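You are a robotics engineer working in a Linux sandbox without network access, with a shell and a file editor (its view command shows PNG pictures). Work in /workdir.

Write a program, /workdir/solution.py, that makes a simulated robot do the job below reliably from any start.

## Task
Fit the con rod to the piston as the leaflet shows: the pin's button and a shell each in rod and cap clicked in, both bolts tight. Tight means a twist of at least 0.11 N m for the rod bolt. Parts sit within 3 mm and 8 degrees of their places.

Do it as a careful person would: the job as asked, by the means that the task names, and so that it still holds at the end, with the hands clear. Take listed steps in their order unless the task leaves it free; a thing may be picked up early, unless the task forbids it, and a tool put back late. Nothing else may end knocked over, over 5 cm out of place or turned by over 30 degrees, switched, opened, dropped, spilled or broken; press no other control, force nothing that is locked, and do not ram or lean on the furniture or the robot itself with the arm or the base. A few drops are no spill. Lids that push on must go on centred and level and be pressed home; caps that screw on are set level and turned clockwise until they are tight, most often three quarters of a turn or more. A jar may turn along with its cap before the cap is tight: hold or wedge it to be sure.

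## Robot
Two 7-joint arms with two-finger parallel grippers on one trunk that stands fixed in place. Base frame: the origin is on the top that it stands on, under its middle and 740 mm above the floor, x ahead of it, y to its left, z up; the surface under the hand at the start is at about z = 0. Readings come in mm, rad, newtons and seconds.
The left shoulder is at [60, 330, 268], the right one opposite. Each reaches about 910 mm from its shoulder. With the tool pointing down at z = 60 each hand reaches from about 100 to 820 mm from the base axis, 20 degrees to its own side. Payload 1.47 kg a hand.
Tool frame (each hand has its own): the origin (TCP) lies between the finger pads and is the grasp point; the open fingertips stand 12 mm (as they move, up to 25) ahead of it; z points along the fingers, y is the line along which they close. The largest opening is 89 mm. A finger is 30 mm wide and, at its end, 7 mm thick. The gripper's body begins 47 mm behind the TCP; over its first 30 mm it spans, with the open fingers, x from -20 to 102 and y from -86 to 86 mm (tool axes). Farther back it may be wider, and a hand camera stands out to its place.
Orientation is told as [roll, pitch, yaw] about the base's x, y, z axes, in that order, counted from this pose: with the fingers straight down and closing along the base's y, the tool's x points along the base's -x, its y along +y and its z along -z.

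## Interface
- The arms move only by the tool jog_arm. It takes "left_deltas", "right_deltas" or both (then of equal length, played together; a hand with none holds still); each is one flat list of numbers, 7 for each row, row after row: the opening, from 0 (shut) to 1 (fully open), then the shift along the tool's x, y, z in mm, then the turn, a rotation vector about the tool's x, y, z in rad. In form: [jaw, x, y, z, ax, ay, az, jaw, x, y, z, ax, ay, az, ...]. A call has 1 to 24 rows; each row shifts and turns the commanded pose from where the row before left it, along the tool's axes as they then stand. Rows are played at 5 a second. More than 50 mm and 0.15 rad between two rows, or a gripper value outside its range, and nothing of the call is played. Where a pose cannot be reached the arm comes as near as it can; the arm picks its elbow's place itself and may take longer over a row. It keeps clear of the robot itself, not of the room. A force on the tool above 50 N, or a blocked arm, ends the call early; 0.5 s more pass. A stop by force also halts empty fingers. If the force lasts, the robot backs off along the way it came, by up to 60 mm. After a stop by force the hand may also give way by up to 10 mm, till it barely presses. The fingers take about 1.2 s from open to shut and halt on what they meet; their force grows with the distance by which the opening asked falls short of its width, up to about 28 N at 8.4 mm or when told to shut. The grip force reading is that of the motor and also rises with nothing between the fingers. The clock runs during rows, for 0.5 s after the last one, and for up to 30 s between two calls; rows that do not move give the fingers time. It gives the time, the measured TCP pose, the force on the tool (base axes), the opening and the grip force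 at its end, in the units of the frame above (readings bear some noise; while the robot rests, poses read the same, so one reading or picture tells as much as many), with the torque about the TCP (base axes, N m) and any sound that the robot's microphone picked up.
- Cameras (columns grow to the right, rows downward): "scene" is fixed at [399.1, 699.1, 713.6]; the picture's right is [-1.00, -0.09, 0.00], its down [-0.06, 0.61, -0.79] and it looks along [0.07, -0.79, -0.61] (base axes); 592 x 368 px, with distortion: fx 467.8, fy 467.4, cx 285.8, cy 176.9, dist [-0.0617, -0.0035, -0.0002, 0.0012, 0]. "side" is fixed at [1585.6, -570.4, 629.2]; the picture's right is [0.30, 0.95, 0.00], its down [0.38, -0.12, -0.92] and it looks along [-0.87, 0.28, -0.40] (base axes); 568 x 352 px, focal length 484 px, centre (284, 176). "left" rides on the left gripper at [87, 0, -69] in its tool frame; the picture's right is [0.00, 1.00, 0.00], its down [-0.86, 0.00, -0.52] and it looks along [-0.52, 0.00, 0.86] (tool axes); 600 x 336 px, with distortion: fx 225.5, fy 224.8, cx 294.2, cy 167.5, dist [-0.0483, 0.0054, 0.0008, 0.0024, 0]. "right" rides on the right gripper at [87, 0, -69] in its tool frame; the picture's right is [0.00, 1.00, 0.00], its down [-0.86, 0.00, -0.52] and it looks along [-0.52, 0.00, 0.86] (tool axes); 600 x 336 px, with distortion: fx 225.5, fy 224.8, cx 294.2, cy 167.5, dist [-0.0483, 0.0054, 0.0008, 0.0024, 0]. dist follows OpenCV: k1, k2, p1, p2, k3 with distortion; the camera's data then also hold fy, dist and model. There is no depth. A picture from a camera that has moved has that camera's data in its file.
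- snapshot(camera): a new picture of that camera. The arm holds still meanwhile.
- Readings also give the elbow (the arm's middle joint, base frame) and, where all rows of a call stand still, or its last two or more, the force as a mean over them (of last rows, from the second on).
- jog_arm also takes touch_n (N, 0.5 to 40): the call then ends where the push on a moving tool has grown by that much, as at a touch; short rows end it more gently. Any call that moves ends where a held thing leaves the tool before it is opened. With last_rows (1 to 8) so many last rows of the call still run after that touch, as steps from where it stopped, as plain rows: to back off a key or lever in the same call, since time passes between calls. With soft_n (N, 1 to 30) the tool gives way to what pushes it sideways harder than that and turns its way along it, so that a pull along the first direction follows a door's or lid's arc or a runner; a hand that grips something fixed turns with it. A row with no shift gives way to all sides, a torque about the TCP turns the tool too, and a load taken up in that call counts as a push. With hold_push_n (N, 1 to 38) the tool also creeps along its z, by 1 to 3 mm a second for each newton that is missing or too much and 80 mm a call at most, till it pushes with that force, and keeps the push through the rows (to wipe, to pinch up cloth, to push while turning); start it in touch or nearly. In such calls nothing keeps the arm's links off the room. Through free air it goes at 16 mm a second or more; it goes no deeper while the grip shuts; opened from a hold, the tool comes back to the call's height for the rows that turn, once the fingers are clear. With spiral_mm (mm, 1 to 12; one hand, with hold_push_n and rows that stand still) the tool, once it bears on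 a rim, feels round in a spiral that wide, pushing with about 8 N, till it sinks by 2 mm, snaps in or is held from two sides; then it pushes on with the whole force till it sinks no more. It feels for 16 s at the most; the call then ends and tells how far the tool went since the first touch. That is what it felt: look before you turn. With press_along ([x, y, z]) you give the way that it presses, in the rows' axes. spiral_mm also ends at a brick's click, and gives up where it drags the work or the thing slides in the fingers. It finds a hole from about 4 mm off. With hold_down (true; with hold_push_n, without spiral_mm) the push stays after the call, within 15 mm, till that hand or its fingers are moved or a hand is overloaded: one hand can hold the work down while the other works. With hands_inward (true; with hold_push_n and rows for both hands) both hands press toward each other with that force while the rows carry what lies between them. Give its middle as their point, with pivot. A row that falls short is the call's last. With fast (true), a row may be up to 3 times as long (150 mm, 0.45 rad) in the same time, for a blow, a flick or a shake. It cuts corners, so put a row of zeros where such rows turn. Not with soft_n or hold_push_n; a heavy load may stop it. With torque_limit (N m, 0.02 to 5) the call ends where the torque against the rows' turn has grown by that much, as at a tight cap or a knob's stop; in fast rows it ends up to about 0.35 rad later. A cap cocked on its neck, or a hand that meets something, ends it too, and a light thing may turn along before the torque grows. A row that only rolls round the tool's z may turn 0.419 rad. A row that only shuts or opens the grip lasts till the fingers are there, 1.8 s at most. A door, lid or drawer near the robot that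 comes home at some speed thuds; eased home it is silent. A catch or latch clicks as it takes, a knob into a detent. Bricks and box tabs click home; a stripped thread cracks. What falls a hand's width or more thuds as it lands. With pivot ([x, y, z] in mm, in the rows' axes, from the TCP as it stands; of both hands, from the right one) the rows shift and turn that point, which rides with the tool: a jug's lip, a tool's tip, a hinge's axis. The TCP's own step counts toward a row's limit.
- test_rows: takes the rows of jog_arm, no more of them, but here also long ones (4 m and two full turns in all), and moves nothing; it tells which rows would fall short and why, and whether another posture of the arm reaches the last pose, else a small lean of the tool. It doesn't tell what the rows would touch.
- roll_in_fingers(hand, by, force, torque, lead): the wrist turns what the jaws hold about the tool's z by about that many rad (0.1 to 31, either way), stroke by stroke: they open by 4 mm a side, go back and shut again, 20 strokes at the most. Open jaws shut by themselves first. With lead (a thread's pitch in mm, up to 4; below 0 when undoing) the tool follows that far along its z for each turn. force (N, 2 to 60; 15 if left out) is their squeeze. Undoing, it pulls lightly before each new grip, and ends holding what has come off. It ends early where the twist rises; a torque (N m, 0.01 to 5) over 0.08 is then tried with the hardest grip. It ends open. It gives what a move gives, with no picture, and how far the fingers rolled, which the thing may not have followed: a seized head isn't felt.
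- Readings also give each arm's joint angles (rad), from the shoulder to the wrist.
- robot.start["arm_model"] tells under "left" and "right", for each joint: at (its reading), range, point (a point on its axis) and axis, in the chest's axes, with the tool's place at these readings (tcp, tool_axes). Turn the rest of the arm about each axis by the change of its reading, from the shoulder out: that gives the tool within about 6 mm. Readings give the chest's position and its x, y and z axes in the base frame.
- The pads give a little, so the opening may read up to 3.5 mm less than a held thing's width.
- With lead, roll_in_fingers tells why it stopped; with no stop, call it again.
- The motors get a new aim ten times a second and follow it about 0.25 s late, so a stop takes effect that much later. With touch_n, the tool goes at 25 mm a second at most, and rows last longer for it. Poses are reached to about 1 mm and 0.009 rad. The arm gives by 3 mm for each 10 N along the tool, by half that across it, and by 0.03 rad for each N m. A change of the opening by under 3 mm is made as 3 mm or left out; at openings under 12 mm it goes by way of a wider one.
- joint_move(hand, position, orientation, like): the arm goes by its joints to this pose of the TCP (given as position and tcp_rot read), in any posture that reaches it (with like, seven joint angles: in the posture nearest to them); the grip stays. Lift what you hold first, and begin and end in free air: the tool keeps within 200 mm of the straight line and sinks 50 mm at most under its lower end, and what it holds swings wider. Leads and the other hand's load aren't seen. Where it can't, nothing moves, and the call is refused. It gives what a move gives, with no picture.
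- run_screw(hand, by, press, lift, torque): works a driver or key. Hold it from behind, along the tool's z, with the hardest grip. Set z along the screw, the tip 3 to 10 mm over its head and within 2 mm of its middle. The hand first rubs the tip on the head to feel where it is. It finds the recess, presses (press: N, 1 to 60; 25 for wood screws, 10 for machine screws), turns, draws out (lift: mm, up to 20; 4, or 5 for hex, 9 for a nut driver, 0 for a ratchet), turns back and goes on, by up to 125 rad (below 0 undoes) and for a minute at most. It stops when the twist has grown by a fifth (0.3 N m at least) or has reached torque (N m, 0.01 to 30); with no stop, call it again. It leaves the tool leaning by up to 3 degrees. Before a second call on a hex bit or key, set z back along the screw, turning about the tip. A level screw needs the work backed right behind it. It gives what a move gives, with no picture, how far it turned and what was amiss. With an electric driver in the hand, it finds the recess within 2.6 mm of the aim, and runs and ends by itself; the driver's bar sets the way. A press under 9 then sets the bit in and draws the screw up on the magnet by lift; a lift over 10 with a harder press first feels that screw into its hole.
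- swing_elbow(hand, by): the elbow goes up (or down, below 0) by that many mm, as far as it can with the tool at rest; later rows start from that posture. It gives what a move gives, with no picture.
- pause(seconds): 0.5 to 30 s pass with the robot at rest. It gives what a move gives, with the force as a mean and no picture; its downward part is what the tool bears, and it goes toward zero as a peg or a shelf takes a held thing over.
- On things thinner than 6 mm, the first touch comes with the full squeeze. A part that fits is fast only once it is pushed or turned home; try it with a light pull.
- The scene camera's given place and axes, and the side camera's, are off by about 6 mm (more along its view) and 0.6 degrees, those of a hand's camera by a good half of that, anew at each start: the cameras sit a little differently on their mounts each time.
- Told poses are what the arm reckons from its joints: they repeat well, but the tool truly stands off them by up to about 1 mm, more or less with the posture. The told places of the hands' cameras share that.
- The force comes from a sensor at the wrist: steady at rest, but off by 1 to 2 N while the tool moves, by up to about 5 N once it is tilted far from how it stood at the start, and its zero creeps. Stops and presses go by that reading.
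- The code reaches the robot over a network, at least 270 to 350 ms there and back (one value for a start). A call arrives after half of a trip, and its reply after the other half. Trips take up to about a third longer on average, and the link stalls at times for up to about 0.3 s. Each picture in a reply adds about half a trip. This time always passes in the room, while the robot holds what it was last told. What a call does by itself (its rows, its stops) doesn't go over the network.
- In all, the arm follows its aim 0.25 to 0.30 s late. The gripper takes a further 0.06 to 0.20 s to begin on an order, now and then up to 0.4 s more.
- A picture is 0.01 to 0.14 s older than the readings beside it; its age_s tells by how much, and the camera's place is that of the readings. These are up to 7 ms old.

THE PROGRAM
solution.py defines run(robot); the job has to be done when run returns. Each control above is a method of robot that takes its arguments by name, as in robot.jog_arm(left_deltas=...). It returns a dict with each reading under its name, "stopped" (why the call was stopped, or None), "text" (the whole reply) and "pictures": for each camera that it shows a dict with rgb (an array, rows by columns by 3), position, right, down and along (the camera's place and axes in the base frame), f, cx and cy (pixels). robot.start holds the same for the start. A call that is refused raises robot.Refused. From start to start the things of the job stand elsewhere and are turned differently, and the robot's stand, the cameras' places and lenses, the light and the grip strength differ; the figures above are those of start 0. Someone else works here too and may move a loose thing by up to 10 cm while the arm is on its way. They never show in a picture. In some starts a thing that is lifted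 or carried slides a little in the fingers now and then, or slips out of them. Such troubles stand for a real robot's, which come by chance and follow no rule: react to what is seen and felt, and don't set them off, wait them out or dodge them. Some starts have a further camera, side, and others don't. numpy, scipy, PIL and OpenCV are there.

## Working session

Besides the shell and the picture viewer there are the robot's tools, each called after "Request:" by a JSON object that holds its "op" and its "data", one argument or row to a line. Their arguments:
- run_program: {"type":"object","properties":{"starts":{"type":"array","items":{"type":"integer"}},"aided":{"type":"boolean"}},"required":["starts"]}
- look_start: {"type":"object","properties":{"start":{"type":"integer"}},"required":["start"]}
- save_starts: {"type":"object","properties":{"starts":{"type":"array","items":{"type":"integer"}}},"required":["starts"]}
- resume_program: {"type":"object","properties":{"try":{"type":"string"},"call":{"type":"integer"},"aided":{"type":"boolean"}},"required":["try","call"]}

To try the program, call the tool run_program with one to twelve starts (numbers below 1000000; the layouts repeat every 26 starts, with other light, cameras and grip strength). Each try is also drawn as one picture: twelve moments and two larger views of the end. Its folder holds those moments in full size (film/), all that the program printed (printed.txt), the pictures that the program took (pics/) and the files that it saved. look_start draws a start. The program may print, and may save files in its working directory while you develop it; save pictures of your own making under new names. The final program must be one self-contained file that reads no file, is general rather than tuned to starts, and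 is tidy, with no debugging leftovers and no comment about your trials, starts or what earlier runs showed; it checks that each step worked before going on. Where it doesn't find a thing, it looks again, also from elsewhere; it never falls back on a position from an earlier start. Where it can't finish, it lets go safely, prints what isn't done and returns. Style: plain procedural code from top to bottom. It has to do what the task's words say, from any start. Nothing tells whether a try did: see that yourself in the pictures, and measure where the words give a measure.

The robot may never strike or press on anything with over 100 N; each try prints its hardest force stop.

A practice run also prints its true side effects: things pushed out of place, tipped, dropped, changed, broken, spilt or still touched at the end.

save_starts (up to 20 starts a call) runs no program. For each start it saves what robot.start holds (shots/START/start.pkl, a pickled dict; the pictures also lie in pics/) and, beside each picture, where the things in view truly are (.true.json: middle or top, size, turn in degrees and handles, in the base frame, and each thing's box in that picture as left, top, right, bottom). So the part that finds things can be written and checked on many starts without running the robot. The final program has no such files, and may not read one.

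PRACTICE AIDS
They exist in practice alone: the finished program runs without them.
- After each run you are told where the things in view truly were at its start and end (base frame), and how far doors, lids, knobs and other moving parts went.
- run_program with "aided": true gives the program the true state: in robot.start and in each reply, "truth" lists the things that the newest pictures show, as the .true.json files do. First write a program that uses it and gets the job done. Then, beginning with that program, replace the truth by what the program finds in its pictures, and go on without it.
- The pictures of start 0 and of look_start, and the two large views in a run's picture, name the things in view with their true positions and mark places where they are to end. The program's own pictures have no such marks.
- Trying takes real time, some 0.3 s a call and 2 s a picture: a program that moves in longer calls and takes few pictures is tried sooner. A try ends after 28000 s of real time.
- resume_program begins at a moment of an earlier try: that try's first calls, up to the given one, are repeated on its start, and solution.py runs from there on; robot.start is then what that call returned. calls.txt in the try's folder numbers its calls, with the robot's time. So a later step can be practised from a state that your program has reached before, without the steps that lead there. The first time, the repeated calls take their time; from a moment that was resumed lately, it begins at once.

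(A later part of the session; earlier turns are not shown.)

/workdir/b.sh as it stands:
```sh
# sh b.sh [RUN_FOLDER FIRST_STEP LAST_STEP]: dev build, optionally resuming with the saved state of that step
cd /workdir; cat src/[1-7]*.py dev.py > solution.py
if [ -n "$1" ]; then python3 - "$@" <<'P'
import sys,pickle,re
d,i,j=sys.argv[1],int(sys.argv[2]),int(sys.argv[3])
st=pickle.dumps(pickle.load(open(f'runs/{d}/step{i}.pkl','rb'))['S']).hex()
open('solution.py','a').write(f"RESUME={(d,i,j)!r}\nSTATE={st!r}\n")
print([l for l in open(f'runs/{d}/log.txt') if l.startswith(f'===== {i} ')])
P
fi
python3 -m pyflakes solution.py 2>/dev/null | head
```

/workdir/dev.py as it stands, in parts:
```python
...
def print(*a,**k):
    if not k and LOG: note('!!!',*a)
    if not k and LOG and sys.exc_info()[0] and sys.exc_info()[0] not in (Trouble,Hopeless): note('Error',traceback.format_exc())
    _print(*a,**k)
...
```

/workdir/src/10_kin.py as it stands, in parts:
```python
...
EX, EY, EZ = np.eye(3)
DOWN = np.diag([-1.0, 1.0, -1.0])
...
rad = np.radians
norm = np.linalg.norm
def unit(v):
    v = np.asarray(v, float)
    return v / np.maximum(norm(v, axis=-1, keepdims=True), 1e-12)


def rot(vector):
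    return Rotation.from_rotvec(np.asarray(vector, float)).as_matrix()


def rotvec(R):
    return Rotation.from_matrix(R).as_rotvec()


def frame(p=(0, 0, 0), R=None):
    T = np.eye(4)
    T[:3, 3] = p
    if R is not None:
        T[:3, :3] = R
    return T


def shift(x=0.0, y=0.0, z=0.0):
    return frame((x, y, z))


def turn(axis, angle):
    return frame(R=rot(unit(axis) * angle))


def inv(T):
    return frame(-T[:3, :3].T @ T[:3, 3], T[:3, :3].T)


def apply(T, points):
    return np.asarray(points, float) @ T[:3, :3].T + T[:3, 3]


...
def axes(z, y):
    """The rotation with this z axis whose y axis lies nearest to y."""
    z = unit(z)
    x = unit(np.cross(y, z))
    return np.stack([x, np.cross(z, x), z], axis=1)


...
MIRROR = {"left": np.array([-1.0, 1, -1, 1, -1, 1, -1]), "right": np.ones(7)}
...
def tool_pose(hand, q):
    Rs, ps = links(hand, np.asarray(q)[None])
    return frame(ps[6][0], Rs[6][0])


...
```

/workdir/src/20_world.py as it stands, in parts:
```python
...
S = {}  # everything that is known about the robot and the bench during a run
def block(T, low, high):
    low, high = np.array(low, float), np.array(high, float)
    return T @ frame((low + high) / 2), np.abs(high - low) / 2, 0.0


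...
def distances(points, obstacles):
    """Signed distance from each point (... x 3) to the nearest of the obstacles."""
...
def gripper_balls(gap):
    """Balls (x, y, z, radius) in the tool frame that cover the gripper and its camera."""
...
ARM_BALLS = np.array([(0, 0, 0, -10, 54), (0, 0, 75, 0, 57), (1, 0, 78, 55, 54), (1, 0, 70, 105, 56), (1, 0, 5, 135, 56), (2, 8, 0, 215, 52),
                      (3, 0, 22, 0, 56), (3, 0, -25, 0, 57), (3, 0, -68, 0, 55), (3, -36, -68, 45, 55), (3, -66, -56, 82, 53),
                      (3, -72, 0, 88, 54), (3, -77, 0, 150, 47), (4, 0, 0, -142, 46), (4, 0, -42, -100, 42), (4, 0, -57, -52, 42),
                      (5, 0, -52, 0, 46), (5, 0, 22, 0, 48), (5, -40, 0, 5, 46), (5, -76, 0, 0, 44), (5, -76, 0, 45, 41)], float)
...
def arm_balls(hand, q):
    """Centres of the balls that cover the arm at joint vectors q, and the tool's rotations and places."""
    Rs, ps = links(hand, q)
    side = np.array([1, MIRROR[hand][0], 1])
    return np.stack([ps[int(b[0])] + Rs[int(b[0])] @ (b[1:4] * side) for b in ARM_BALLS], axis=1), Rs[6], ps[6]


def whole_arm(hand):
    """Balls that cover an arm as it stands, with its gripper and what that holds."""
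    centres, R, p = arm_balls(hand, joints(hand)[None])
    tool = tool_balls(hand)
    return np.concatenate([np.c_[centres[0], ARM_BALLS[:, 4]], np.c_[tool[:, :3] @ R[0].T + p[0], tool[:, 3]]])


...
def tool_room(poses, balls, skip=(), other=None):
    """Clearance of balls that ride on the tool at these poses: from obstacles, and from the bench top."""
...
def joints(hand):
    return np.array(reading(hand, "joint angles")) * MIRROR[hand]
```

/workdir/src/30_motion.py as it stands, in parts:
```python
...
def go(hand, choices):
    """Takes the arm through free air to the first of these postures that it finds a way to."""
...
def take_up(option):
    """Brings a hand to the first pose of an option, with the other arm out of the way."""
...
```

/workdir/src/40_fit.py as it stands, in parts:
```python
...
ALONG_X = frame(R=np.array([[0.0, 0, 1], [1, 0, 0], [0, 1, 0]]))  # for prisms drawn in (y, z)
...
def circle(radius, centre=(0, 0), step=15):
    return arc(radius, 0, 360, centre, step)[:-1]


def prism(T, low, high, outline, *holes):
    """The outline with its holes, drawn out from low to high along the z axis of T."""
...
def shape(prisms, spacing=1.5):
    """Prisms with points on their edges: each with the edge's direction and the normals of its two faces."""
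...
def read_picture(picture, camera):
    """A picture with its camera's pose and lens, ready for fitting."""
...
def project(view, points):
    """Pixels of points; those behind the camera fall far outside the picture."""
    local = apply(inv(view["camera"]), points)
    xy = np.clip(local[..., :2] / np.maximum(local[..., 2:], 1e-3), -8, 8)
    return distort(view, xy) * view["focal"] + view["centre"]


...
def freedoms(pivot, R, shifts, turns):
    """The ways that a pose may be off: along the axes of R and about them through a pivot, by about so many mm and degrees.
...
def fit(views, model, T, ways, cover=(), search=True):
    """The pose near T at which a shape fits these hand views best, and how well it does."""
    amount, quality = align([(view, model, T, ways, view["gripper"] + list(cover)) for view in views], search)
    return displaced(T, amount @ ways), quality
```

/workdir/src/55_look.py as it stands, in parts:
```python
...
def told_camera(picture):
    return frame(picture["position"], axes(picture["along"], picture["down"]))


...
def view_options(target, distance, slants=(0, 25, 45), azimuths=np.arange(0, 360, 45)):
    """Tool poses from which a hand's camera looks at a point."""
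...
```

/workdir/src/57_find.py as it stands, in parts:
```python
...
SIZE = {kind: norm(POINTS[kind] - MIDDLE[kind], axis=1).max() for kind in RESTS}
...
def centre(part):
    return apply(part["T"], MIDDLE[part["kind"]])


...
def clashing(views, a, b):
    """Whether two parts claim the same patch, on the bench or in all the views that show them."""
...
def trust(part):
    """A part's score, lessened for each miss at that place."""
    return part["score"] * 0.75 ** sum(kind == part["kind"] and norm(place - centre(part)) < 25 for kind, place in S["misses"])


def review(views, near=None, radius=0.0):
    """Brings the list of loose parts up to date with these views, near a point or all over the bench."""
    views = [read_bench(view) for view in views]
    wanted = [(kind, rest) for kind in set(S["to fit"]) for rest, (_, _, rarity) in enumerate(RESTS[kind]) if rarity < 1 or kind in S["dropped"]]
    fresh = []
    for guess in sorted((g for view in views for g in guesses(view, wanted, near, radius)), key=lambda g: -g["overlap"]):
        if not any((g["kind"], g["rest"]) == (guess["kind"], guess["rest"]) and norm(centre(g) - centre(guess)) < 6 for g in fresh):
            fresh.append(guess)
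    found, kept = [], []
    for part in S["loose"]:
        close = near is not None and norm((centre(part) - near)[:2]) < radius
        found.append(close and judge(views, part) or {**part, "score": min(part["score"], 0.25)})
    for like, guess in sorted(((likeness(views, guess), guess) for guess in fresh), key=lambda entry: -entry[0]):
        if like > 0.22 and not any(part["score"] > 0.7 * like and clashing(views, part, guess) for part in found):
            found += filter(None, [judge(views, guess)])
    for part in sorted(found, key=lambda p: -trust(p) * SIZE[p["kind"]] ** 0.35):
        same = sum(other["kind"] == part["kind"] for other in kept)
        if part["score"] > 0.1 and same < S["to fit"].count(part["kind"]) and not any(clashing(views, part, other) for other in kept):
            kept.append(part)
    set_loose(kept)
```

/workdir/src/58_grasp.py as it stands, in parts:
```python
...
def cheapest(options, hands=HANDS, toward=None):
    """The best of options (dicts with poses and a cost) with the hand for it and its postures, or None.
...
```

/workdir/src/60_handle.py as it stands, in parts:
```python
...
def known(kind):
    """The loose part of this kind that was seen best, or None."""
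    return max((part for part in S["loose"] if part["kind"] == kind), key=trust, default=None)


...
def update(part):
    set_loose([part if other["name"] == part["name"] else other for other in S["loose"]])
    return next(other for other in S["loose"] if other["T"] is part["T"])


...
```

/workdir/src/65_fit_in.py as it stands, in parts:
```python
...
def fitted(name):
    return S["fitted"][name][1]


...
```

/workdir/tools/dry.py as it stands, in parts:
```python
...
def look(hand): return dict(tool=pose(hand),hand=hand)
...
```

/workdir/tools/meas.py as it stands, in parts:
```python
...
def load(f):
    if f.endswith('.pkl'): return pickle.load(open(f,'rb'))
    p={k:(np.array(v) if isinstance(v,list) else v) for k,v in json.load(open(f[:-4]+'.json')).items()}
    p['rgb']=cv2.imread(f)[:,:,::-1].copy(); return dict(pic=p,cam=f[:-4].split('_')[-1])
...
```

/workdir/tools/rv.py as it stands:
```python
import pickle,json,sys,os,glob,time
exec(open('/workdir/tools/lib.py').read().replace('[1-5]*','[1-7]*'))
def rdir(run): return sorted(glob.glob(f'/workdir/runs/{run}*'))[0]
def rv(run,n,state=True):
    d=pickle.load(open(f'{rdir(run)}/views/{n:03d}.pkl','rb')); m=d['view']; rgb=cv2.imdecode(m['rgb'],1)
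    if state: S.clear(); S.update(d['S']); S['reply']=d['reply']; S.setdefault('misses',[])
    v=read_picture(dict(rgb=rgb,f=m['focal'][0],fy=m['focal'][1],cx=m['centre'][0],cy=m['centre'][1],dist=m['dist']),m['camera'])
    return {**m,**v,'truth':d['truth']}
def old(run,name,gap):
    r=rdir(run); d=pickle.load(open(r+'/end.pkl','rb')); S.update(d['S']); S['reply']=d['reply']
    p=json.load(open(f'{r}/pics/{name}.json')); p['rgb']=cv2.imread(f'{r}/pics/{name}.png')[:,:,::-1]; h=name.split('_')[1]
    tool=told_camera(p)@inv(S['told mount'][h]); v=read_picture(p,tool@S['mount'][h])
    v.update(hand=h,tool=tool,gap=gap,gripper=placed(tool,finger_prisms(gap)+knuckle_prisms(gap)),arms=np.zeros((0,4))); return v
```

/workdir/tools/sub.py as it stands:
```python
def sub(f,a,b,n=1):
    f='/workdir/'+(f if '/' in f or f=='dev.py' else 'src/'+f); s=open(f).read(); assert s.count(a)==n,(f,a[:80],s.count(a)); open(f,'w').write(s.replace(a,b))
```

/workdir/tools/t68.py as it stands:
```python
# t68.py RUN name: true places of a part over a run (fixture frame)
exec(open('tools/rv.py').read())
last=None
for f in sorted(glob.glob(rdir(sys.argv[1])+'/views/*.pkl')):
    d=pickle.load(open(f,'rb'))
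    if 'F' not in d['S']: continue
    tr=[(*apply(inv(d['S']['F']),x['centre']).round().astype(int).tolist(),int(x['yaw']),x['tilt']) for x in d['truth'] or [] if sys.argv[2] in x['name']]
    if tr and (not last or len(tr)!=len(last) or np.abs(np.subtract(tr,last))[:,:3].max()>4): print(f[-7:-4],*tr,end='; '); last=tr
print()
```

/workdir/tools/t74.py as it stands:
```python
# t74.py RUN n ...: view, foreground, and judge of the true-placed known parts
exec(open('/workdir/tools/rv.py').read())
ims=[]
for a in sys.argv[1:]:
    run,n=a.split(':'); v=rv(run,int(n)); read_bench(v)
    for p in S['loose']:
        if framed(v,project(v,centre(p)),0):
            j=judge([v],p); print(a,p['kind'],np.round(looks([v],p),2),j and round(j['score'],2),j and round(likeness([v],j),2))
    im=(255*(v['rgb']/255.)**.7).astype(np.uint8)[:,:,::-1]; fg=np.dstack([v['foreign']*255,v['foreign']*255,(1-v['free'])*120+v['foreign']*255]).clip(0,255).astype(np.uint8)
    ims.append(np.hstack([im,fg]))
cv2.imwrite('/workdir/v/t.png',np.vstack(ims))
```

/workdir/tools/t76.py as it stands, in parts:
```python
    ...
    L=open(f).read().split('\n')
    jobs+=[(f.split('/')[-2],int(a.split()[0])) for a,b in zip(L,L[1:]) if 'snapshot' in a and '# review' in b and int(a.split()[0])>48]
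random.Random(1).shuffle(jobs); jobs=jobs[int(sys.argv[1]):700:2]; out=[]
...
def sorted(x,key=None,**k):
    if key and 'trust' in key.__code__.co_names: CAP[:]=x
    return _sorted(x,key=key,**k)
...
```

```bash
cd /workdir && cat > tools/ev.sh <<'E'
# ev.sh RUN step short-kind: condensed events of a step
grep -E "#|=====|!!!|TEST" runs/$1/log.txt | sed -n "/===== $2 /,/===== $(($2+1)) /p" | sed -E "s/# review.*($3[0-9] [0-9]+).*/R \1/; s/# review.*/R -/; s/; trying again| trying again//; s/!!! [^:]*: //; s/\[[0-9. ]*\] *([0-9]+s)?$//; s/ +/ /g; s/# identify [a-z ]*/I /; s/# (examine|refresh).*/E/; s/\. / /g; s/\] \[[^]]*\] TRUE/] T/" | cut -c1-${W:-80} | tr '\n' ';' | cut -c1-${C:-3000}; echo
E
python3 tools/t68.py 043_start1/ "gudgeon pin" 2>/dev/null || python3 tools/t68.py 043_start1 "gudgeon pin"; sh tools/ev.sh 043_start1 2 pin; grep -n -B6 -A3 "stopped on its way" runs/043_start18/log.txt | cut -c1-220
```

```text
===== 2 the pin call 135 277s; R pin0 33; I 0 0.33 [381 -72 26.] T [0.7 0.6 0.5] tilt 90/90 ; I 0 0.33 [382 -72 26.] T [0.5 0.7 0.2] tilt 90/90 ; E; # take pin right [1] 0.9 12s; # fetch right 0.2 [-0.3 -0.3 -0.9] 13s;150 jog_a r r: 24 touc: 8 [501.6 -117.6 70.1] f [-0.2 -0.3 0.2] g 0.0 TEST DROP ;the pin has left the fingers; R pin1 24; # drag_clear pin [ 501 -121 12.] 10s;the pin lay where no hand could take it; R pin1 23; # drag_clear pin [ 496 -123 12.] 12s;the pin lay where no hand could take it; R pin1 35; R -;the pin is not where it was; R pin1 36; R pin2 16; I 2 0.16 [ 494 -100 32.] T [-11.7 -15.6 -19.5] tilt 90/4 ;the pin lies otherwise than it seemed; R -;the pin is not where it was; R pin1 37; R -;the pin is not where it was; R pin1 46; R -;the pin is not where it was; R pin1 37; R pin1 31; R pin1 33; R pin1 22; R pin1 28; R -; R -; R pin1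 22; R pin1 22; R pin1 32; R pin1 24; # drag_clear pin [ 134 -572 12.] ;the pin lay where no hand could take it; R -; R -; R pin1 12; R pin1 39; R pin1 10; R pin1 54; R pin1 25; R pin1 17; # drag_clear pin [ 204 -433 12.] 10s;the pin lay where no hand could take it; R -; R pin1 18; # drag_clear pin [ 97 -546 12.] ;the pin lay where no hand could take it; R -; R pin1 15; # drag_clear pin [ -37 -393 12.] ;the pin lay where no hand could take it; R -; R pin1 13; R -; R -; R -; R pin1 14; R pin1 14; R -; R -; R -; R pin1 31; R pin1 23; # drag_clear pin [ 191 -434 12.] 10s;the pin lay where no hand could take it; R -; R -; R -; R -; R -; R pin2 11; R pin2 19; R -;the pin is not where it was; R pin2 16; # drag_clear pin [ 71 -514 32.] ;the pin lay where no hand could take it; R -; R pin2 15; # drag_clear pin [ 20 -439 31.] ;the pin lay where no hand could take it; R -; R pin1 14; R -; R pin1 12; R pin2 21; # drag_clear pin [ 75 -515 31.] ;the pin lay where no hand could take it; R -; R -; R pin1 10; R pin1 16; R -; R -; R -; R pin1 17; R pin1 17; R pin1 17; R pin1 53; R pin1 33; # drag_clear pin [ 659 -916 12.] ;the pin lay where no hand could take it; R -; R -; R -; R pin1 17; # drag_clear pin [ -11 -426 12.] ;the pin lay where no hand could take it; R -; R pin1 23; # drag_clear pin [ 155 -612 12.] ;the pin lay where no hand could take it;it failed too often Not done: the pin the pins button setting the piston as it s;===== end 838s;

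131-111 joint r [416.6 -544.7 248.7] f [0.9 -0.9 -4.0] g 26.7  dq 0.05
132-  joint_move REFUSED it found no way there; nothing moved [ 0.37 0.05 -1.3  2.07 0.72 1.5 -0.63] [ 0.85 0.39 -1.7  2.45 1.15 1.74 -0.18] [ 402. -393. 182.]
133-112 joint r [411.3 -457.7 202.2] f [0.9 -1.1 -3.4] g 26.7  dq 0.02
134-113 joint r [402.0 -393.4 181.8] f [0.8 -1.6 -2.4] g 26.7  dq 0.02
135-114 joint r [404.4 -362.1 184.8] f [0.9 -0.9 -3.5] g 26.7 stopped right hand: the arm was blocked hand on something outside; the commanded pose is now the measured one [the right wrist leant on something up to 42 N] 
136-115 joint r [402.1 -392.6 181.5] f [0.8 -0.9 -3.2] g 26.7  dq 0.02
137:!!! the rod in the piston: the right arm was stopped on its way; trying again
138-  # fetch right 3.8 [ 0.7  0.7 -0.13] 
139-116 joint r [401.9 -392.2 221.5] f [0.8 -1.4 -3.3] g 26.7  dq 0.03
140-117 joint r [333.6 -363.2 235.2] f [1.4 -1.2 -3.1] g 26.7  dq 0.06
```

```bash
cd /workdir && sed -i 's|def rdir(run): return sorted(glob.glob(f./workdir/runs/{run}\*.))\[0\]|def rdir(run): return f"/workdir/runs/{run}" if os.path.isdir(f"/workdir/runs/{run}") else sorted(glob.glob(f"/workdir/runs/{run}*"))[0]|' tools/rv.py; grep -n "def rdir" tools/rv.py | cut -c1-80; grep -B1 -E "# review" runs/043_start1/log.txt | grep -A1 snapshot | tr '\n' ' ' | sed 's/--/\n/g' | sed -E 's/snapshot//; s/# review.*(pin[0-9] [0-9]+).*/\1/; s/# review.*/-/' | awk '$1>150 && $1<300' | tr '\n' ';'; cat > /tmp/a.py <<'E'
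exec(open('/workdir/tools/rv.py').read())
run='043_start18'
for n in sorted(int(os.path.basename(x)[:-4]) for x in glob.glob(rdir(run)+'/views/*.pkl')):
    d=pickle.load(open(f'{rdir(run)}/views/{n:03d}.pkl','rb')); t=[t for t in d['truth'] or [] if t['name']=='leaflet']
    if t and n<140: print(n,t[0]['centre'],t[0]['yaw'],end='; ')
v=rv(run,[n for n in sorted(int(os.path.basename(x)[:-4]) for x in glob.glob(rdir(run)+'/views/*.pkl')) if n<114][-1])
T=fitted('leaflet'); print(T[:3,3],np.degrees(rotvec(T[:3,:3])))
for l in open(rdir(run)+'/jm.txt'):
    w=l.split()
    if 110<=int(w[0])<=115:
        q=np.array([w[2:9],w[9:16]],float)*MIRROR['right']; c=arm_balls('right',q)[0]
        dd=distances(c,S['obstacles']['leaflet'])-ARM_BALLS[:,4]; print(w[0],w[-2:],dd.min(1).round(),dd.argmin(1),(distances(c,S['obstacles']['posts'])-ARM_BALLS[:,4]).min(1).round())
E
python3 /tmp/a.py
```

```text
3:def rdir(run): return f"/workdir/runs/{run}" if os.path.isdir(f"/workdir/runs/
 155  right   pin1 24; 168  right   pin1 23; 182  right   pin1 35; 185  right   -; 188  right   pin1 36; 191  right   pin2 16; 197  right   -; 201  right   pin1 37; 205  right   -; 209  right   pin1 46; 213  right   -; 216  right   pin1 37; 225  left   pin1 31; 230  left   pin1 33; 233  left   pin1 22; 244  right   pin1 28; 250  right   -; 256  right   -; 262  right   pin1 22; 266  right   pin1 22; 271  right   pin1 32; 276  right   pin1 24; 278  right   -; 284  right   -; 290  right   pin1 12; 293  right   pin1 39; 298  right   pin1 10;3 [439.0, -657.0, 133.0] 139.0; 5 [439.0, -657.0, 133.0] 139.0; 8 [439.0, -657.0, 133.0] 139.0; 10 [439.0, -657.0, 133.0] 139.0; 16 [439.0, -657.0, 133.0] 139.0; 26 [439.0, -657.0, 133.0] 139.0; 35 [439.0, -657.0, 133.0] 139.0; 53 [439.0, -657.0, 133.0] 139.0; 91 [439.0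, -657.0, 133.0] 139.0; 97 [439.0, -657.0, 133.0] 139.0; 99 [439.0, -657.0, 133.0] 139.0; 105 [439.0, -657.0, 133.0] 139.0; 107 [439.0, -657.0, 133.0] 139.0; 120 [411.0, -650.0, 133.0] 140.0; 135 [411.0, -650.0, 133.0] 140.0; [ 440.52 -658.69    0.  ] [  0.     0.   139.26]
110 ['78.0', '78.0'] [143. 142.] [ 1 16] [143. 143.]
111 ['65.0', '61.0'] [86. 86.] [20 20] [143. 143.]
112 ['42.0', '42.0'] [42. 42.] [19 19] [143. 143.]
113 ['24.0', '24.0'] [24. 24.] [19 19] [143. 143.]
114 ['28.0', '30.0'] [28. 30.] [19 19] [143. 143.]
115 ['24.0', '25.0'] [24. 25.] [19 19] [143. 143.]
```

```bash
cd /workdir && cat > /tmp/a.py <<'E'
exec(open('/workdir/tools/rv.py').read())
run='043_start18'; v=rv(run,107); T=fitted('leaflet'); prev=None
print(open(rdir(run)+'/log.txt').read().count('leant'))
for l in open(rdir(run)+'/jm.txt'):
    w=l.split()
    if 108<=int(w[0])<=120:
        like,q=np.array([w[2:9],w[9:16]],float)*MIRROR['right']
        if prev is not None:
            qs=np.linspace(prev,like,12); c=arm_balls('right',qs)[0]; dd=distances(c,S['obstacles']['leaflet'])-ARM_BALLS[:,4]; i,j=np.unravel_index(dd.argmin(),dd.shape)
            P=np.array([tool_pose('right',x) for x in qs]); tr=tool_room(P,gripper_balls(26),[k for k in S['obstacles'] if k!='leaflet'])[0]
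            print(w[0],like.round(2),'arm %.0f ball %d at'%(dd.min(),j),apply(inv(T),c[i,j]).round(),'tool %.0f'%tr.min(),'off %.2f'%np.abs(q-like).max())
        prev=q
E
python3 /tmp/a.py; grep -E "^1(0[89]|1[0-9]) " runs/043_start18/calls.txt | tr '\n' ';'; ls runs/043_start18/film | head -14 | tr '\n' ' '; python3 tools/t74.py 043_start1:185 043_start1:205 043_start1:213 | grep pin
```

```text
1
110 [ 0.23  0.34 -0.88  1.9   0.57  1.3  -1.25] arm 143 ball 1 at [554. -55. 268.] tool 105 off 0.06
111 [ 0.42  0.07 -1.36  2.07  0.73  1.52 -0.64] arm 86 ball 20 at [ 59.  66. 394.] tool 51 off 0.05
112 [ 0.63  0.23 -1.53  2.26  0.94  1.63 -0.41] arm 42 ball 19 at [ 81.  54. 347.] tool 51 off 0.02
113 [ 0.85  0.39 -1.7   2.45  1.15  1.74 -0.18] arm 24 ball 19 at [130.  29. 298.] tool 57 off 0.02
114 [ 1.28  0.7  -2.03  2.83  1.57  1.97  0.27] arm 22 ball 19 at [179.  16. 275.] tool 62 off 0.26
115 [ 0.85  0.39 -1.7   2.45  1.15  1.74 -0.18] arm 24 ball 19 at [130.  29. 298.] tool 62 off 0.02
116 [ 1.1   0.36 -1.96  2.43  1.11  1.77 -0.09] arm 25 ball 19 at [130.  28. 297.] tool 63 off 0.03
117 [ 1.48  0.84 -2.56  2.84  1.2   1.91  0.96] arm 41 ball 19 at [179.  47. 341.] tool 38 off 0.06
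118 [ 1.28  0.7  -2.15  2.96  1.63  2.05  0.55] arm 27 ball 19 at [275.  42. 264.] tool 71 off 0.02
108 230.8 s jog_arm;109 233.3 s joint_move;110 235.1 s joint_move;111 236.9 s joint_move;112 238.8 s joint_move;113 240.2 s joint_move;114 241.6 s joint_move;115 242.9 s joint_move;116 245.2 s joint_move;117 247.4 s joint_move;118 249.0 s joint_move;119 252.0 s jog_arm;00_0s.png 01_23s.png 02_52s.png 03_105s.png 04_134s.png 05_168s.png 06_226s.png 07_281s.png 08_354s.png 09_439s.png 10_581s.png 11_697s.png 043_start1:185 pin [   0.57 1463.21   -0.01   -0.12] 0.39 0.6
043_start1:205 pin [   0.52 1460.42   -0.01   -0.11] 0.36 0.59
043_start1:213 pin [   0.75 1455.77   -0.02   -0.15] 0.38 0.6
```

View /workdir/v/t.png

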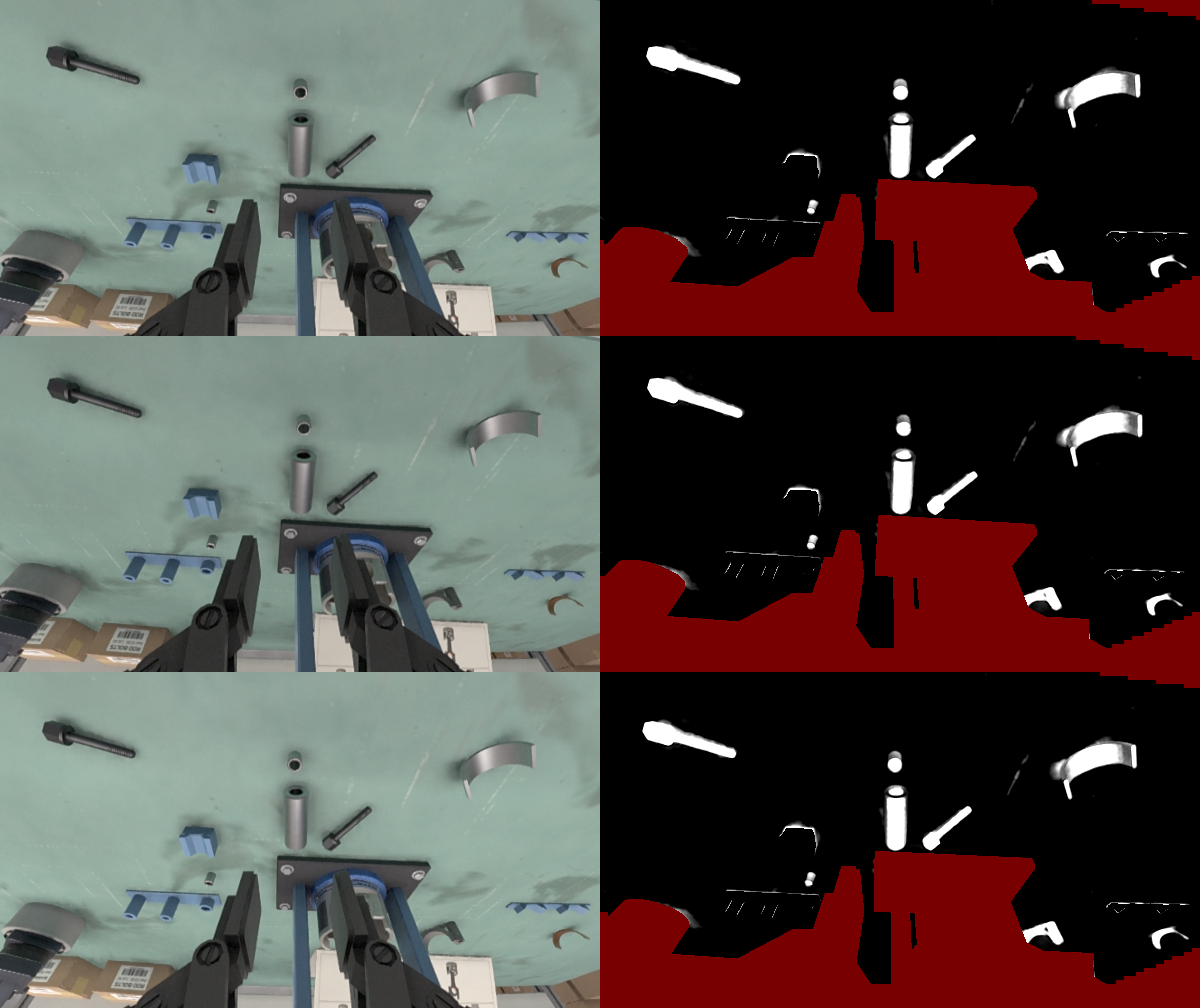

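```bash
cd /workdir && cat > /tmp/a.py <<'E'
exec(open('/workdir/tools/rv.py').read())
_sorted=sorted; CAP=[]
def sorted(x,key=None,**k):
    if key and 'trust' in key.__code__.co_names: CAP[:]=x
    return _sorted(x,key=key,**k)
for n in (185,205):
    v=rv('043_start1',n); p=known('pin'); print(S['misses']); review([v],centre(p),130)
    for q in CAP:
        if norm(centre(q)-centre(p))<90: print(n,q['kind'],q['rest'],round(q['score'],2),round(trust(q),2),centre(q).round(),clashing([v],q,p))
E
python3 /tmp/a.py
```

```text
[('pin', array([ 500.85, -120.69,   11.79])), ('pin', array([ 496.02, -122.57,   12.09]))]
185 bolt 0 0.56 0.56 [ 512. -163.    7.] False
185 pin 1 0.39 0.22 [ 481. -116.   11.] True
185 dowel 0 0.48 0.48 [519. -72.   8.] False
185 bright shell 0 0.27 0.27 [ 486. -112.   12.] True
[('pin', array([ 500.85, -120.69,   11.79])), ('pin', array([ 496.02, -122.57,   12.09])), ('pin', array([ 477.54, -113.47,   11.58])), ('pin', array([ 493.65, -100.38,   31.52]))]
205 bolt 0 0.53 0.53 [ 512. -162.    7.] False
205 pin 1 0.36 0.15 [ 482. -116.   11.] True
205 dowel 0 0.43 0.43 [519. -71.   8.] False
205 bright shell 0 0.3 0.3 [ 485. -114.   11.] True
205 cap 0 0.16 0.16 [ 475. -125.   17.] True
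205 pin 1 0.36 0.15 [ 482. -116.   12.] True
205 cap 0 0.16 0.16 [ 479. -118.   16.] True
205 pin 2 0.11 0.08 [491. -99.  32.] True
```

```bash
cd /workdir && python3 - <<'E'
exec(open('tools/sub.py').read())
sub('57_find.py','''    for part in sorted(found, key=lambda p: -trust(p) * SIZE[p["kind"]] ** 0.35):
        same = sum(other["kind"] == part["kind"] for other in kept)
''','''    for part in sorted(found, key=lambda p: -p["score"] * SIZE[p["kind"]] ** 0.35):
        same = sum(other["kind"] == part["kind"] and trust(other) >= trust(part) for other in kept)
''')
E
cat > solution.py <<'E'
import cv2
def run(robot):
    for c in ('scene','side'):
        try: robot.snapshot(camera=c)
        except Exception as e: print(e)
    print(robot.start['right_joint angles'],[t for t in robot.start.get('truth',[]) if t['name']=='leaflet'])
E
```

```text
(no output)
```

Request:
{"op": "resume_program", "data": {
  "try": "043_start18",
  "call": 114,
  "aided": true
}}

```text
start 18: the program ran to its end; ended at 242 s after 2 calls; force stops 0; side effects: pr rod is still touched; picture: runs/044_start18/film.png
truly, at the start (base frame, mm): con rod middle [689.0, -272.0, 12.0], turned 56.0 degrees; gudgeon pin middle [382.0, -71.0, 26.0], turned 135.0 degrees; rod cap middle [647.0, -442.0, 17.0], turned 152.0 degrees; ring dowel middle [331.0, -338.0, 8.0], turned 112.0 degrees; ring dowel middle [331.0, -131.0, 8.0], turned -166.0 degrees; pin button middle [555.0, -332.0, 10.0], turned -107.0 degrees; copper bearing shell middle [674.0, -540.0, 17.0], turned 55.0 degrees; bright bearing shell middle [706.0, -599.0, 12.0], turned -174.0 degrees; rod bolt middle [360.0, -196.0, 6.0], turned 172.0 degrees; rod bolt middle [243.0, 30.0, 6.0], turned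 49.0 degrees; leaflet middle [439.0, -657.0, 133.0], turned 139.0 degrees; slipper piston middle [453.0, -255.0, 45.0], turned 135.0 degrees
truly, at the end (base frame, mm): con rod middle [411.0, -347.0, 180.0], turned -14.0 degrees; gudgeon pin middle [382.0, -71.0, 26.0], turned 135.0 degrees; rod cap middle [641.0, -448.0, 17.0], turned 145.0 degrees; ring dowel middle [331.0, -338.0, 8.0], turned 112.0 degrees; ring dowel middle [331.0, -131.0, 8.0], turned -166.0 degrees; pin button middle [555.0, -332.0, 10.0], turned -107.0 degrees; copper bearing shell middle [674.0, -540.0, 17.0], turned 55.0 degrees; bright bearing shell middle [706.0, -599.0, 12.0], turned -174.0 degrees; rod bolt middle [360.0, -196.0, 6.0], turned 172.0 degrees; rod bolt middle [243.0, 30.0, 6.0], turned 49.0 degrees; slipper piston middle [453.0, -255.0, 45.0], turned 135.0 degrees; leaflet middle [405.0, -644.0, 133.0], turned 140.0 degrees
[1.049, 0.534, -1.864, 2.592, 1.33, 1.833, 0.017] [{'name': 'leaflet', 'centre': [405.0, -644.0, 133.0], 'size': [420.0, 193.0, 265.0], 'yaw': 140.0, 'tilt': 0, 'foot_top_z': [0.0, 265.0]}]
```

```bash
cd /workdir && ls runs/044_start18/pics; cat > /tmp/a.py <<'E'
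exec(open('/workdir/tools/rv.py').read())
v=rv('043_start18',107); q=np.array([1.049, 0.534, -1.864, 2.592, 1.33, 1.833, 0.017])*MIRROR['right']; c=arm_balls('right',q[None])[0][0]; ims=[]
T=frame((405,-644,0))@turn(EZ,rad(140)); print(apply(inv(T),c).round()[13:], (distances(c,[block(T @ shift(y=-96) @ turn(EX, rad(54.3)), (-214, -3, -80), (214, 330, 4))])-ARM_BALLS[:,4]).round())
for f in sorted(glob.glob('runs/044_start18/pics/*.png')):
    if not ('scene' in f or 'side' in f): continue
    p=json.load(open(f[:-4]+'.json')); p['rgb']=cv2.imread(f)[:,:,::-1]; w=read_picture(p,told_camera(p)); px=project(w,c[19]); k=5
    lo=np.maximum(px-(60,50),0).astype(int); im=cv2.resize((255*(cv2.imread(f)[lo[1]:lo[1]+110,lo[0]:lo[0]+120]/255.)**.7).astype(np.uint8),None,fx=k,fy=k,interpolation=cv2.INTER_CUBIC)
    for b,r in zip(c[13:],ARM_BALLS[13:,4]): cv2.circle(im,tuple(((project(w,b)-lo)*k).astype(int)),int(k*r*w['focal'][0]/((b-w['camera'][:3,3])@w['camera'][:3,2])),(0,0,255),1)
    ims.append(im)
cv2.imwrite('v/t.png',np.hstack(ims[-2:]))
E
python3 /tmp/a.py
```

```text
143_scene.json
143_scene.png
144_side.json
144_side.png
[[260. -83. 441.]
 [269. -47. 395.]
 [253. -18. 356.]
 [218.   4. 324.]
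 [159. -25. 357.]
 [155. -11. 314.]
 [134.   2. 287.]
 [143. -38. 268.]] [146. 143. 146. 144. 144. 148. 144. 143. 145. 145. 147. 146. 153. 154. 153. 104.  58.  99.  64.  40.  64.]
```

View /workdir/v/t.png

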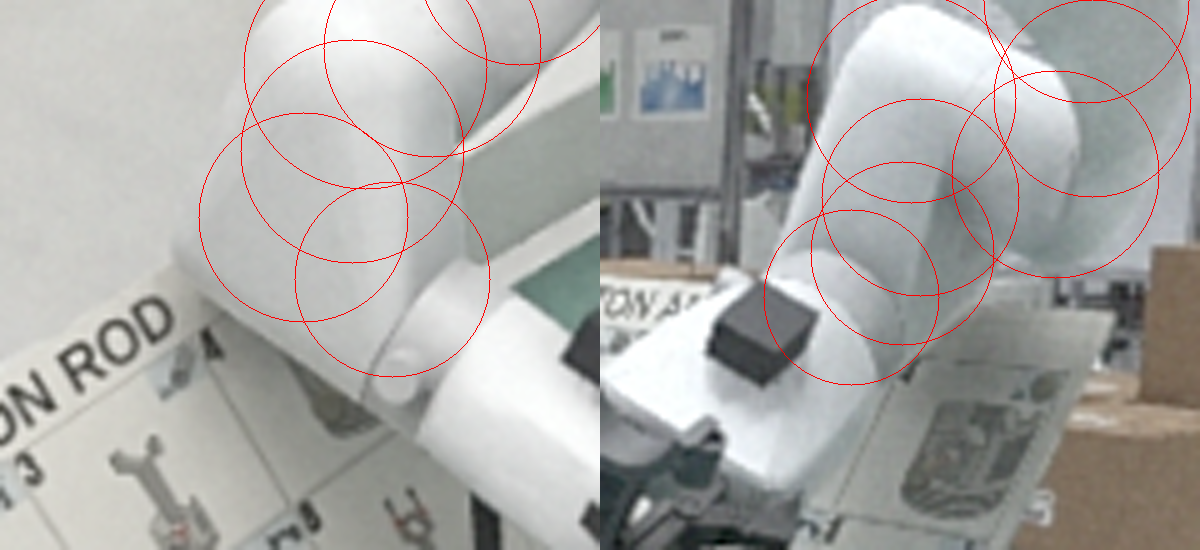

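```bash
cd /workdir && sh b.sh 043_start18 0 0 && cat >> solution.py <<'E'
def resume(robot):
    S.update(pickle.loads(bytes.fromhex(STATE))); S.update(robot=robot,reply=robot.start)
    take_up(cheapest([{"poses":[frame((330,-30,90),rot(a*EZ)@DOWN)],"cost":0} for a in rad([0,30,-30])],['right']))
    S["parked"]["right"]=whole_arm("right"); c=arm_balls('right',joints('right')[None])[0][0]
    for target in (c[18],c[13]):
      for az in (-150,-100,-50,0,180):
        o=cheapest(view_options(target,330,(85,70),[az]),['left'])
        try:
            if o: go('left',o['postures']); look('left')
        except Trouble as e: print(e)
E
```

```text
['===== 0 the rod in the piston call 45 135s\n']
```

Request:
{"op": "resume_program", "data": {
  "try": "043_start18",
  "call": 45
}}

```text
start 18: the program ran to its end; ended at 227 s after 93 calls; force stops 0; side effects: none; picture: runs/045_start18/film.png
truly, at the start (base frame, mm): con rod middle [689.0, -272.0, 12.0], turned 56.0 degrees; gudgeon pin middle [382.0, -71.0, 26.0], turned 135.0 degrees; rod cap middle [647.0, -442.0, 17.0], turned 152.0 degrees; ring dowel middle [331.0, -338.0, 8.0], turned 112.0 degrees; ring dowel middle [331.0, -131.0, 8.0], turned -166.0 degrees; pin button middle [555.0, -332.0, 10.0], turned -107.0 degrees; copper bearing shell middle [674.0, -540.0, 17.0], turned 55.0 degrees; bright bearing shell middle [706.0, -599.0, 12.0], turned -174.0 degrees; rod bolt middle [360.0, -196.0, 6.0], turned 172.0 degrees; rod bolt middle [243.0, 30.0, 6.0], turned 49.0 degrees; leaflet middle [439.0, -657.0, 133.0], turned 139.0 degrees; slipper piston middle [453.0, -255.0, 45.0], turned 135.0 degrees
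truly, at the end (base frame, mm): con rod middle [689.0, -272.0, 12.0], turned 56.0 degrees; gudgeon pin middle [382.0, -71.0, 26.0], turned 135.0 degrees; rod cap middle [647.0, -442.0, 17.0], turned 152.0 degrees; ring dowel middle [331.0, -338.0, 8.0], turned 112.0 degrees; ring dowel middle [331.0, -131.0, 8.0], turned -166.0 degrees; pin button middle [555.0, -332.0, 10.0], turned -107.0 degrees; copper bearing shell middle [674.0, -540.0, 17.0], turned 55.0 degrees; bright bearing shell middle [706.0, -599.0, 12.0], turned -174.0 degrees; rod bolt middle [360.0, -196.0, 6.0], turned 172.0 degrees; rod bolt middle [243.0, 30.0, 6.0], turned 49.0 degrees; slipper piston middle [453.0, -255.0, 45.0], turned 135.0 degrees; parts carton middle [-156.0, -240.0, 35.0], turned 132.0 degrees
```

```bash
cd /workdir && cat > tools/t78.py <<'E'
exec(open('/workdir/tools/rv.py').read())
run='045_start18'; ims=[]; ns=sorted(int(os.path.basename(x)[:-4]) for x in glob.glob(rdir(run)+'/views/*.pkl')); print(ns)
for n in [ns[int(i)] for i in sys.argv[1:]]:
    v=rv(run,n); B=whole_arm('right'); mask=np.zeros((336*2,1200),np.uint8)
    for ball in B:
        d=ball[:3]-v['camera'][:3,3]
        if d@v['camera'][:3,2]>ball[3]+20:
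            L=norm(d); r=ball[3]*L/np.sqrt(L*L-ball[3]**2); across=axes(d,EY+0.3*EX)[:,:2]
            px=project(v,ball[:3]+circle(r)@across.T)
            if np.abs(px-300).max()<900: cv2.fillConvexPoly(mask,np.round(2*px+.5).astype(np.int32),1)
    im=cv2.resize(v['rgb'].astype(np.uint8)[:,:,::-1],None,fx=2,fy=2,interpolation=cv2.INTER_CUBIC); im[cv2.morphologyEx(mask,cv2.MORPH_GRADIENT,np.ones((2,2),np.uint8))>0]=(0,0,255)
    ims.append(im[110:560,380:820])
ims+=[ims[0]*0]*(-len(ims)%3); cv2.imwrite('v/t.png',np.vstack([np.hstack(ims[i:i+3]) for i in range(0,len(ims),3)]))
E
python3 tools/t78.py 0 1 2 3 4 5
```

```text
[11, 16, 27, 48, 60, 66, 71, 90]
```

View /workdir/v/t.png

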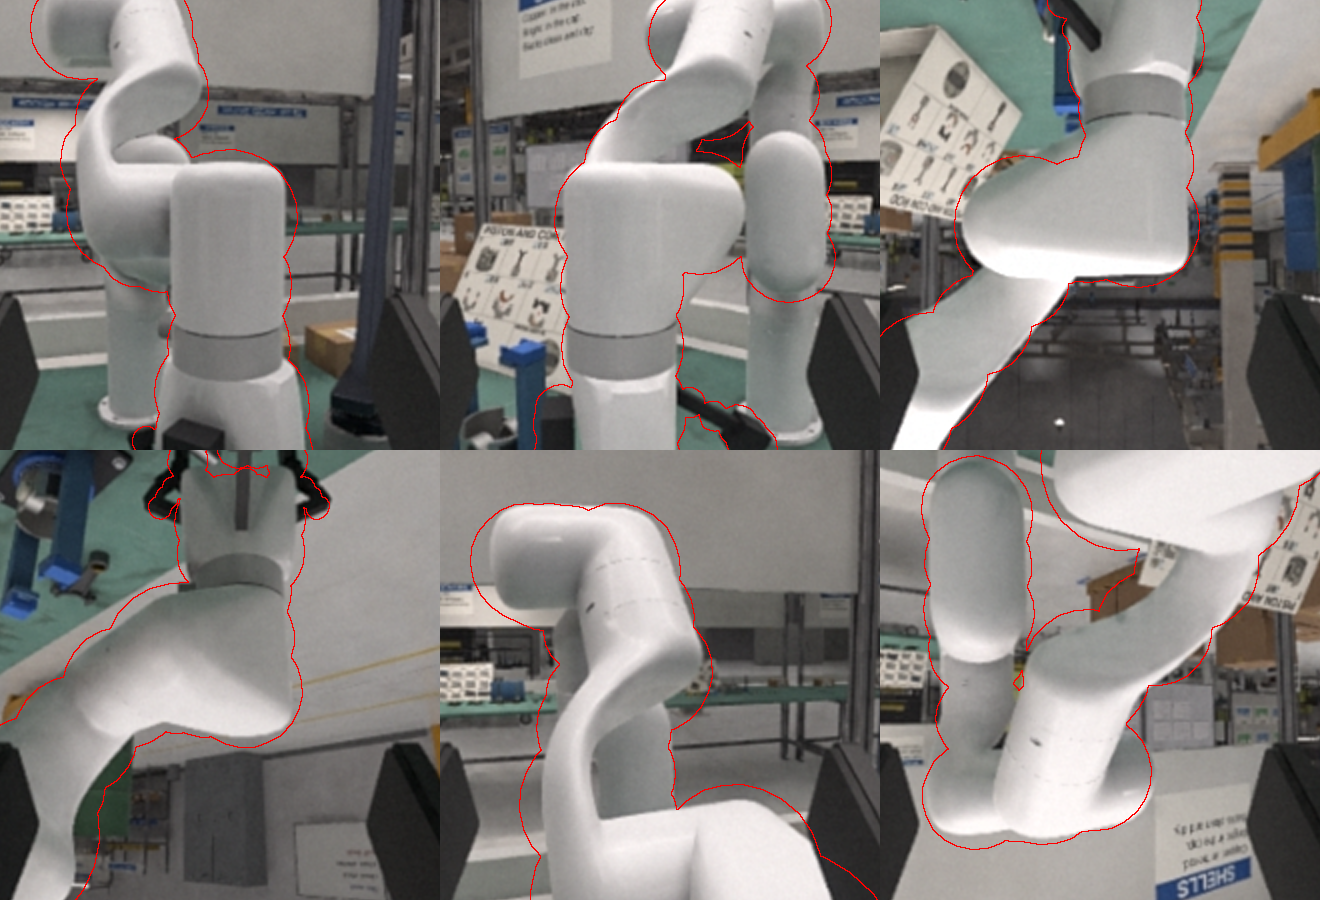

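```bash
cd /workdir && cat > /tmp/a.py <<'E'
exec(open('/workdir/tools/rv.py').read())
ims=[]
def draw(v,t):
    T=frame((*t['centre'][:2],0))@turn(EZ,rad(t['yaw'])); k=3; im=cv2.resize((255*(v['rgb']/255.)**.8).astype(np.uint8)[:,:,::-1],None,fx=k,fy=k,interpolation=cv2.INTER_CUBIC)
    for top,col in ((96,(0,0,255)),(38,(255,0,0))):
        P=np.array([(-210,-96,0),(210,-96,0),(210,top,265),(-210,top,265),(-210,-96,0)],float); P=np.concatenate([np.linspace(a,b,40) for a,b in zip(P,P[1:])])
        px=project(v,apply(T,P))
        for x,y in (px+.5)*k: cv2.circle(im,(int(x),int(y)),1,col,-1)
    lo=np.maximum((px.min(0)-22)*k,0).astype(int); hi=((px.max(0)+22)*k).astype(int); im=im[lo[1]:hi[1],lo[0]:hi[0]]; s=430/max(im.shape[:2]); im=cv2.resize(im,None,fx=s,fy=s,interpolation=cv2.INTER_AREA)
    out=np.zeros((432,432,3),np.uint8); out[:im.shape[0],:im.shape[1]]=im; return out
t=dict(centre=(439,-657),yaw=139)
for n in (16,27): ims.append(draw(rv('045_start18',n),t))
best=[]
for run in ('039_start119','043_start11','043_start21','043_start24'):
  for n in sorted(int(os.path.basename(x)[:-4]) for x in glob.glob(rdir(run)+'/views/*.pkl'))[4:60]:
    d=pickle.load(open(f'{rdir(run)}/views/{n:03d}.pkl','rb')); t=[t for t in d['truth'] or [] if t['name']=='leaflet']
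    if t:
        T=frame((*t[0]['centre'][:2],0))@turn(EZ,rad(t[0]['yaw'])); c=apply(inv(T),d['view']['camera'][:3,3]); a=(apply(T,(0,0,130))-d['view']['camera'][:3,3]); 
        if unit(a)@d['view']['camera'][:3,2]>0.8: best.append((c[1]/norm(c),run,n,t[0]))
best.sort(key=lambda e:-e[0]); ims.append(draw(rv(*best[0][1:3]),best[0][3]))
cv2.imwrite('v/t.png',np.hstack(ims))
E
python3 /tmp/a.py
```

```text
(no output)
```

View /workdir/v/t.png

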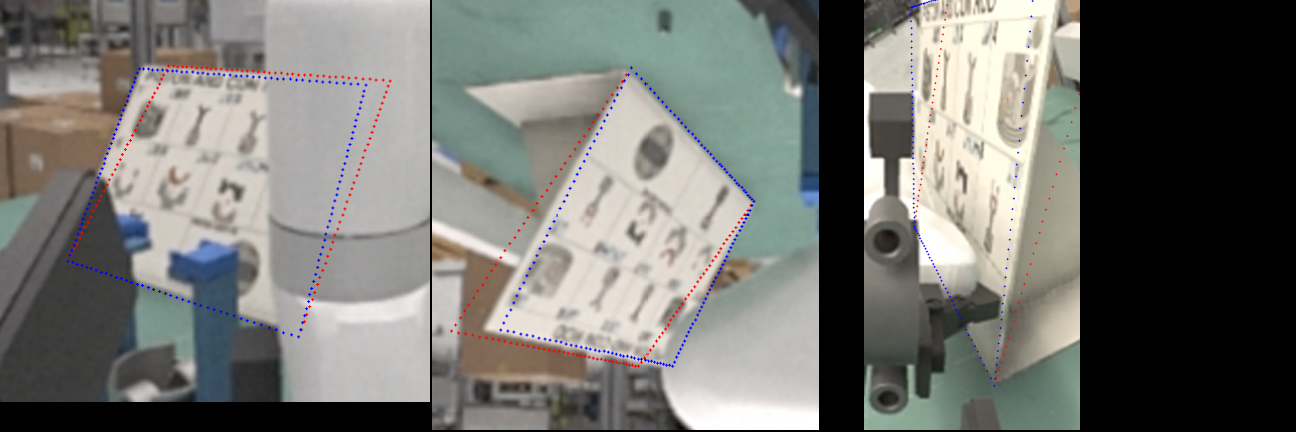

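```bash
cd /workdir && cat > /tmp/a.py <<'E'
exec(open('/workdir/tools/rv.py').read())
import random
V=[]; sizes=set()
for r in sorted(glob.glob('runs/039*')+glob.glob('runs/04[23]*')):
  run=r.split('/')[-1]; got=[]
  for n in sorted(int(os.path.basename(x)[:-4]) for x in glob.glob(r+'/views/*.pkl'))[4:40]:
    d=pickle.load(open(f'{r}/views/{n:03d}.pkl','rb')); t=[t for t in d['truth'] or [] if t['name']=='leaflet']
    if t and n>46:
        sizes.add(tuple(t[0]['size'])); T=frame((*t[0]['centre'][:2],0))@turn(EZ,rad(t[0]['yaw'])); a=(apply(T,(0,30,220))-d['view']['camera'][:3,3])
        if unit(a)@d['view']['camera'][:3,2]>0.75: got.append((run,n,T))
  V+=got[:2]
print(len(V),sizes); V=[(rv(r,n),T) for r,n,T in V]
for top in (38,44,50,53,56,59,62,68,96):
    m=shape([prism(ALONG_X,-210,210,[(-96,0),(-94,0),(top+2,264),(top,265)])],6.0)
    print(top,np.mean([fit([v],m,T,freedoms(T[:3,3],np.eye(3),(1.5,1.5,0.1),(0,0,0.3)),search=False)[1] for v,T in V]).round(3))
E
python3 /tmp/a.py; grep -n "def fit" -A8 src/40_fit.py; grep -n "0.72\|54.3" src/*.py | cut -c1-120
```

```text
9 {(420.0, 193.0, 265.0)}
38 0.382
44 0.465
50 0.526
53 0.544
56 0.598
59 0.568
62 0.54
68 0.471
96 0.353
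257:def fit(views, model, T, ways, cover=(), search=True):
258-    """The pose near T at which a shape fits these hand views best, and how well it does."""
259-    amount, quality = align([(view, model, T, ways, view["gripper"] + list(cover)) for view in views], search)
260-    return displaced(T, amount @ ways), quality
src/55_look.py:148:    S["obstacles"]["leaflet"] = [block(T @ shift(y=-96) @ turn(EX, rad(54.3)), (-214, -3, -80), (214,
src/57_find.py:56:    marks = [(x, -95 + 0.72 * z, z, 0) for x in (-200, -100, 0, 100, 200) for z in (10, 80, 160, 250)]
```

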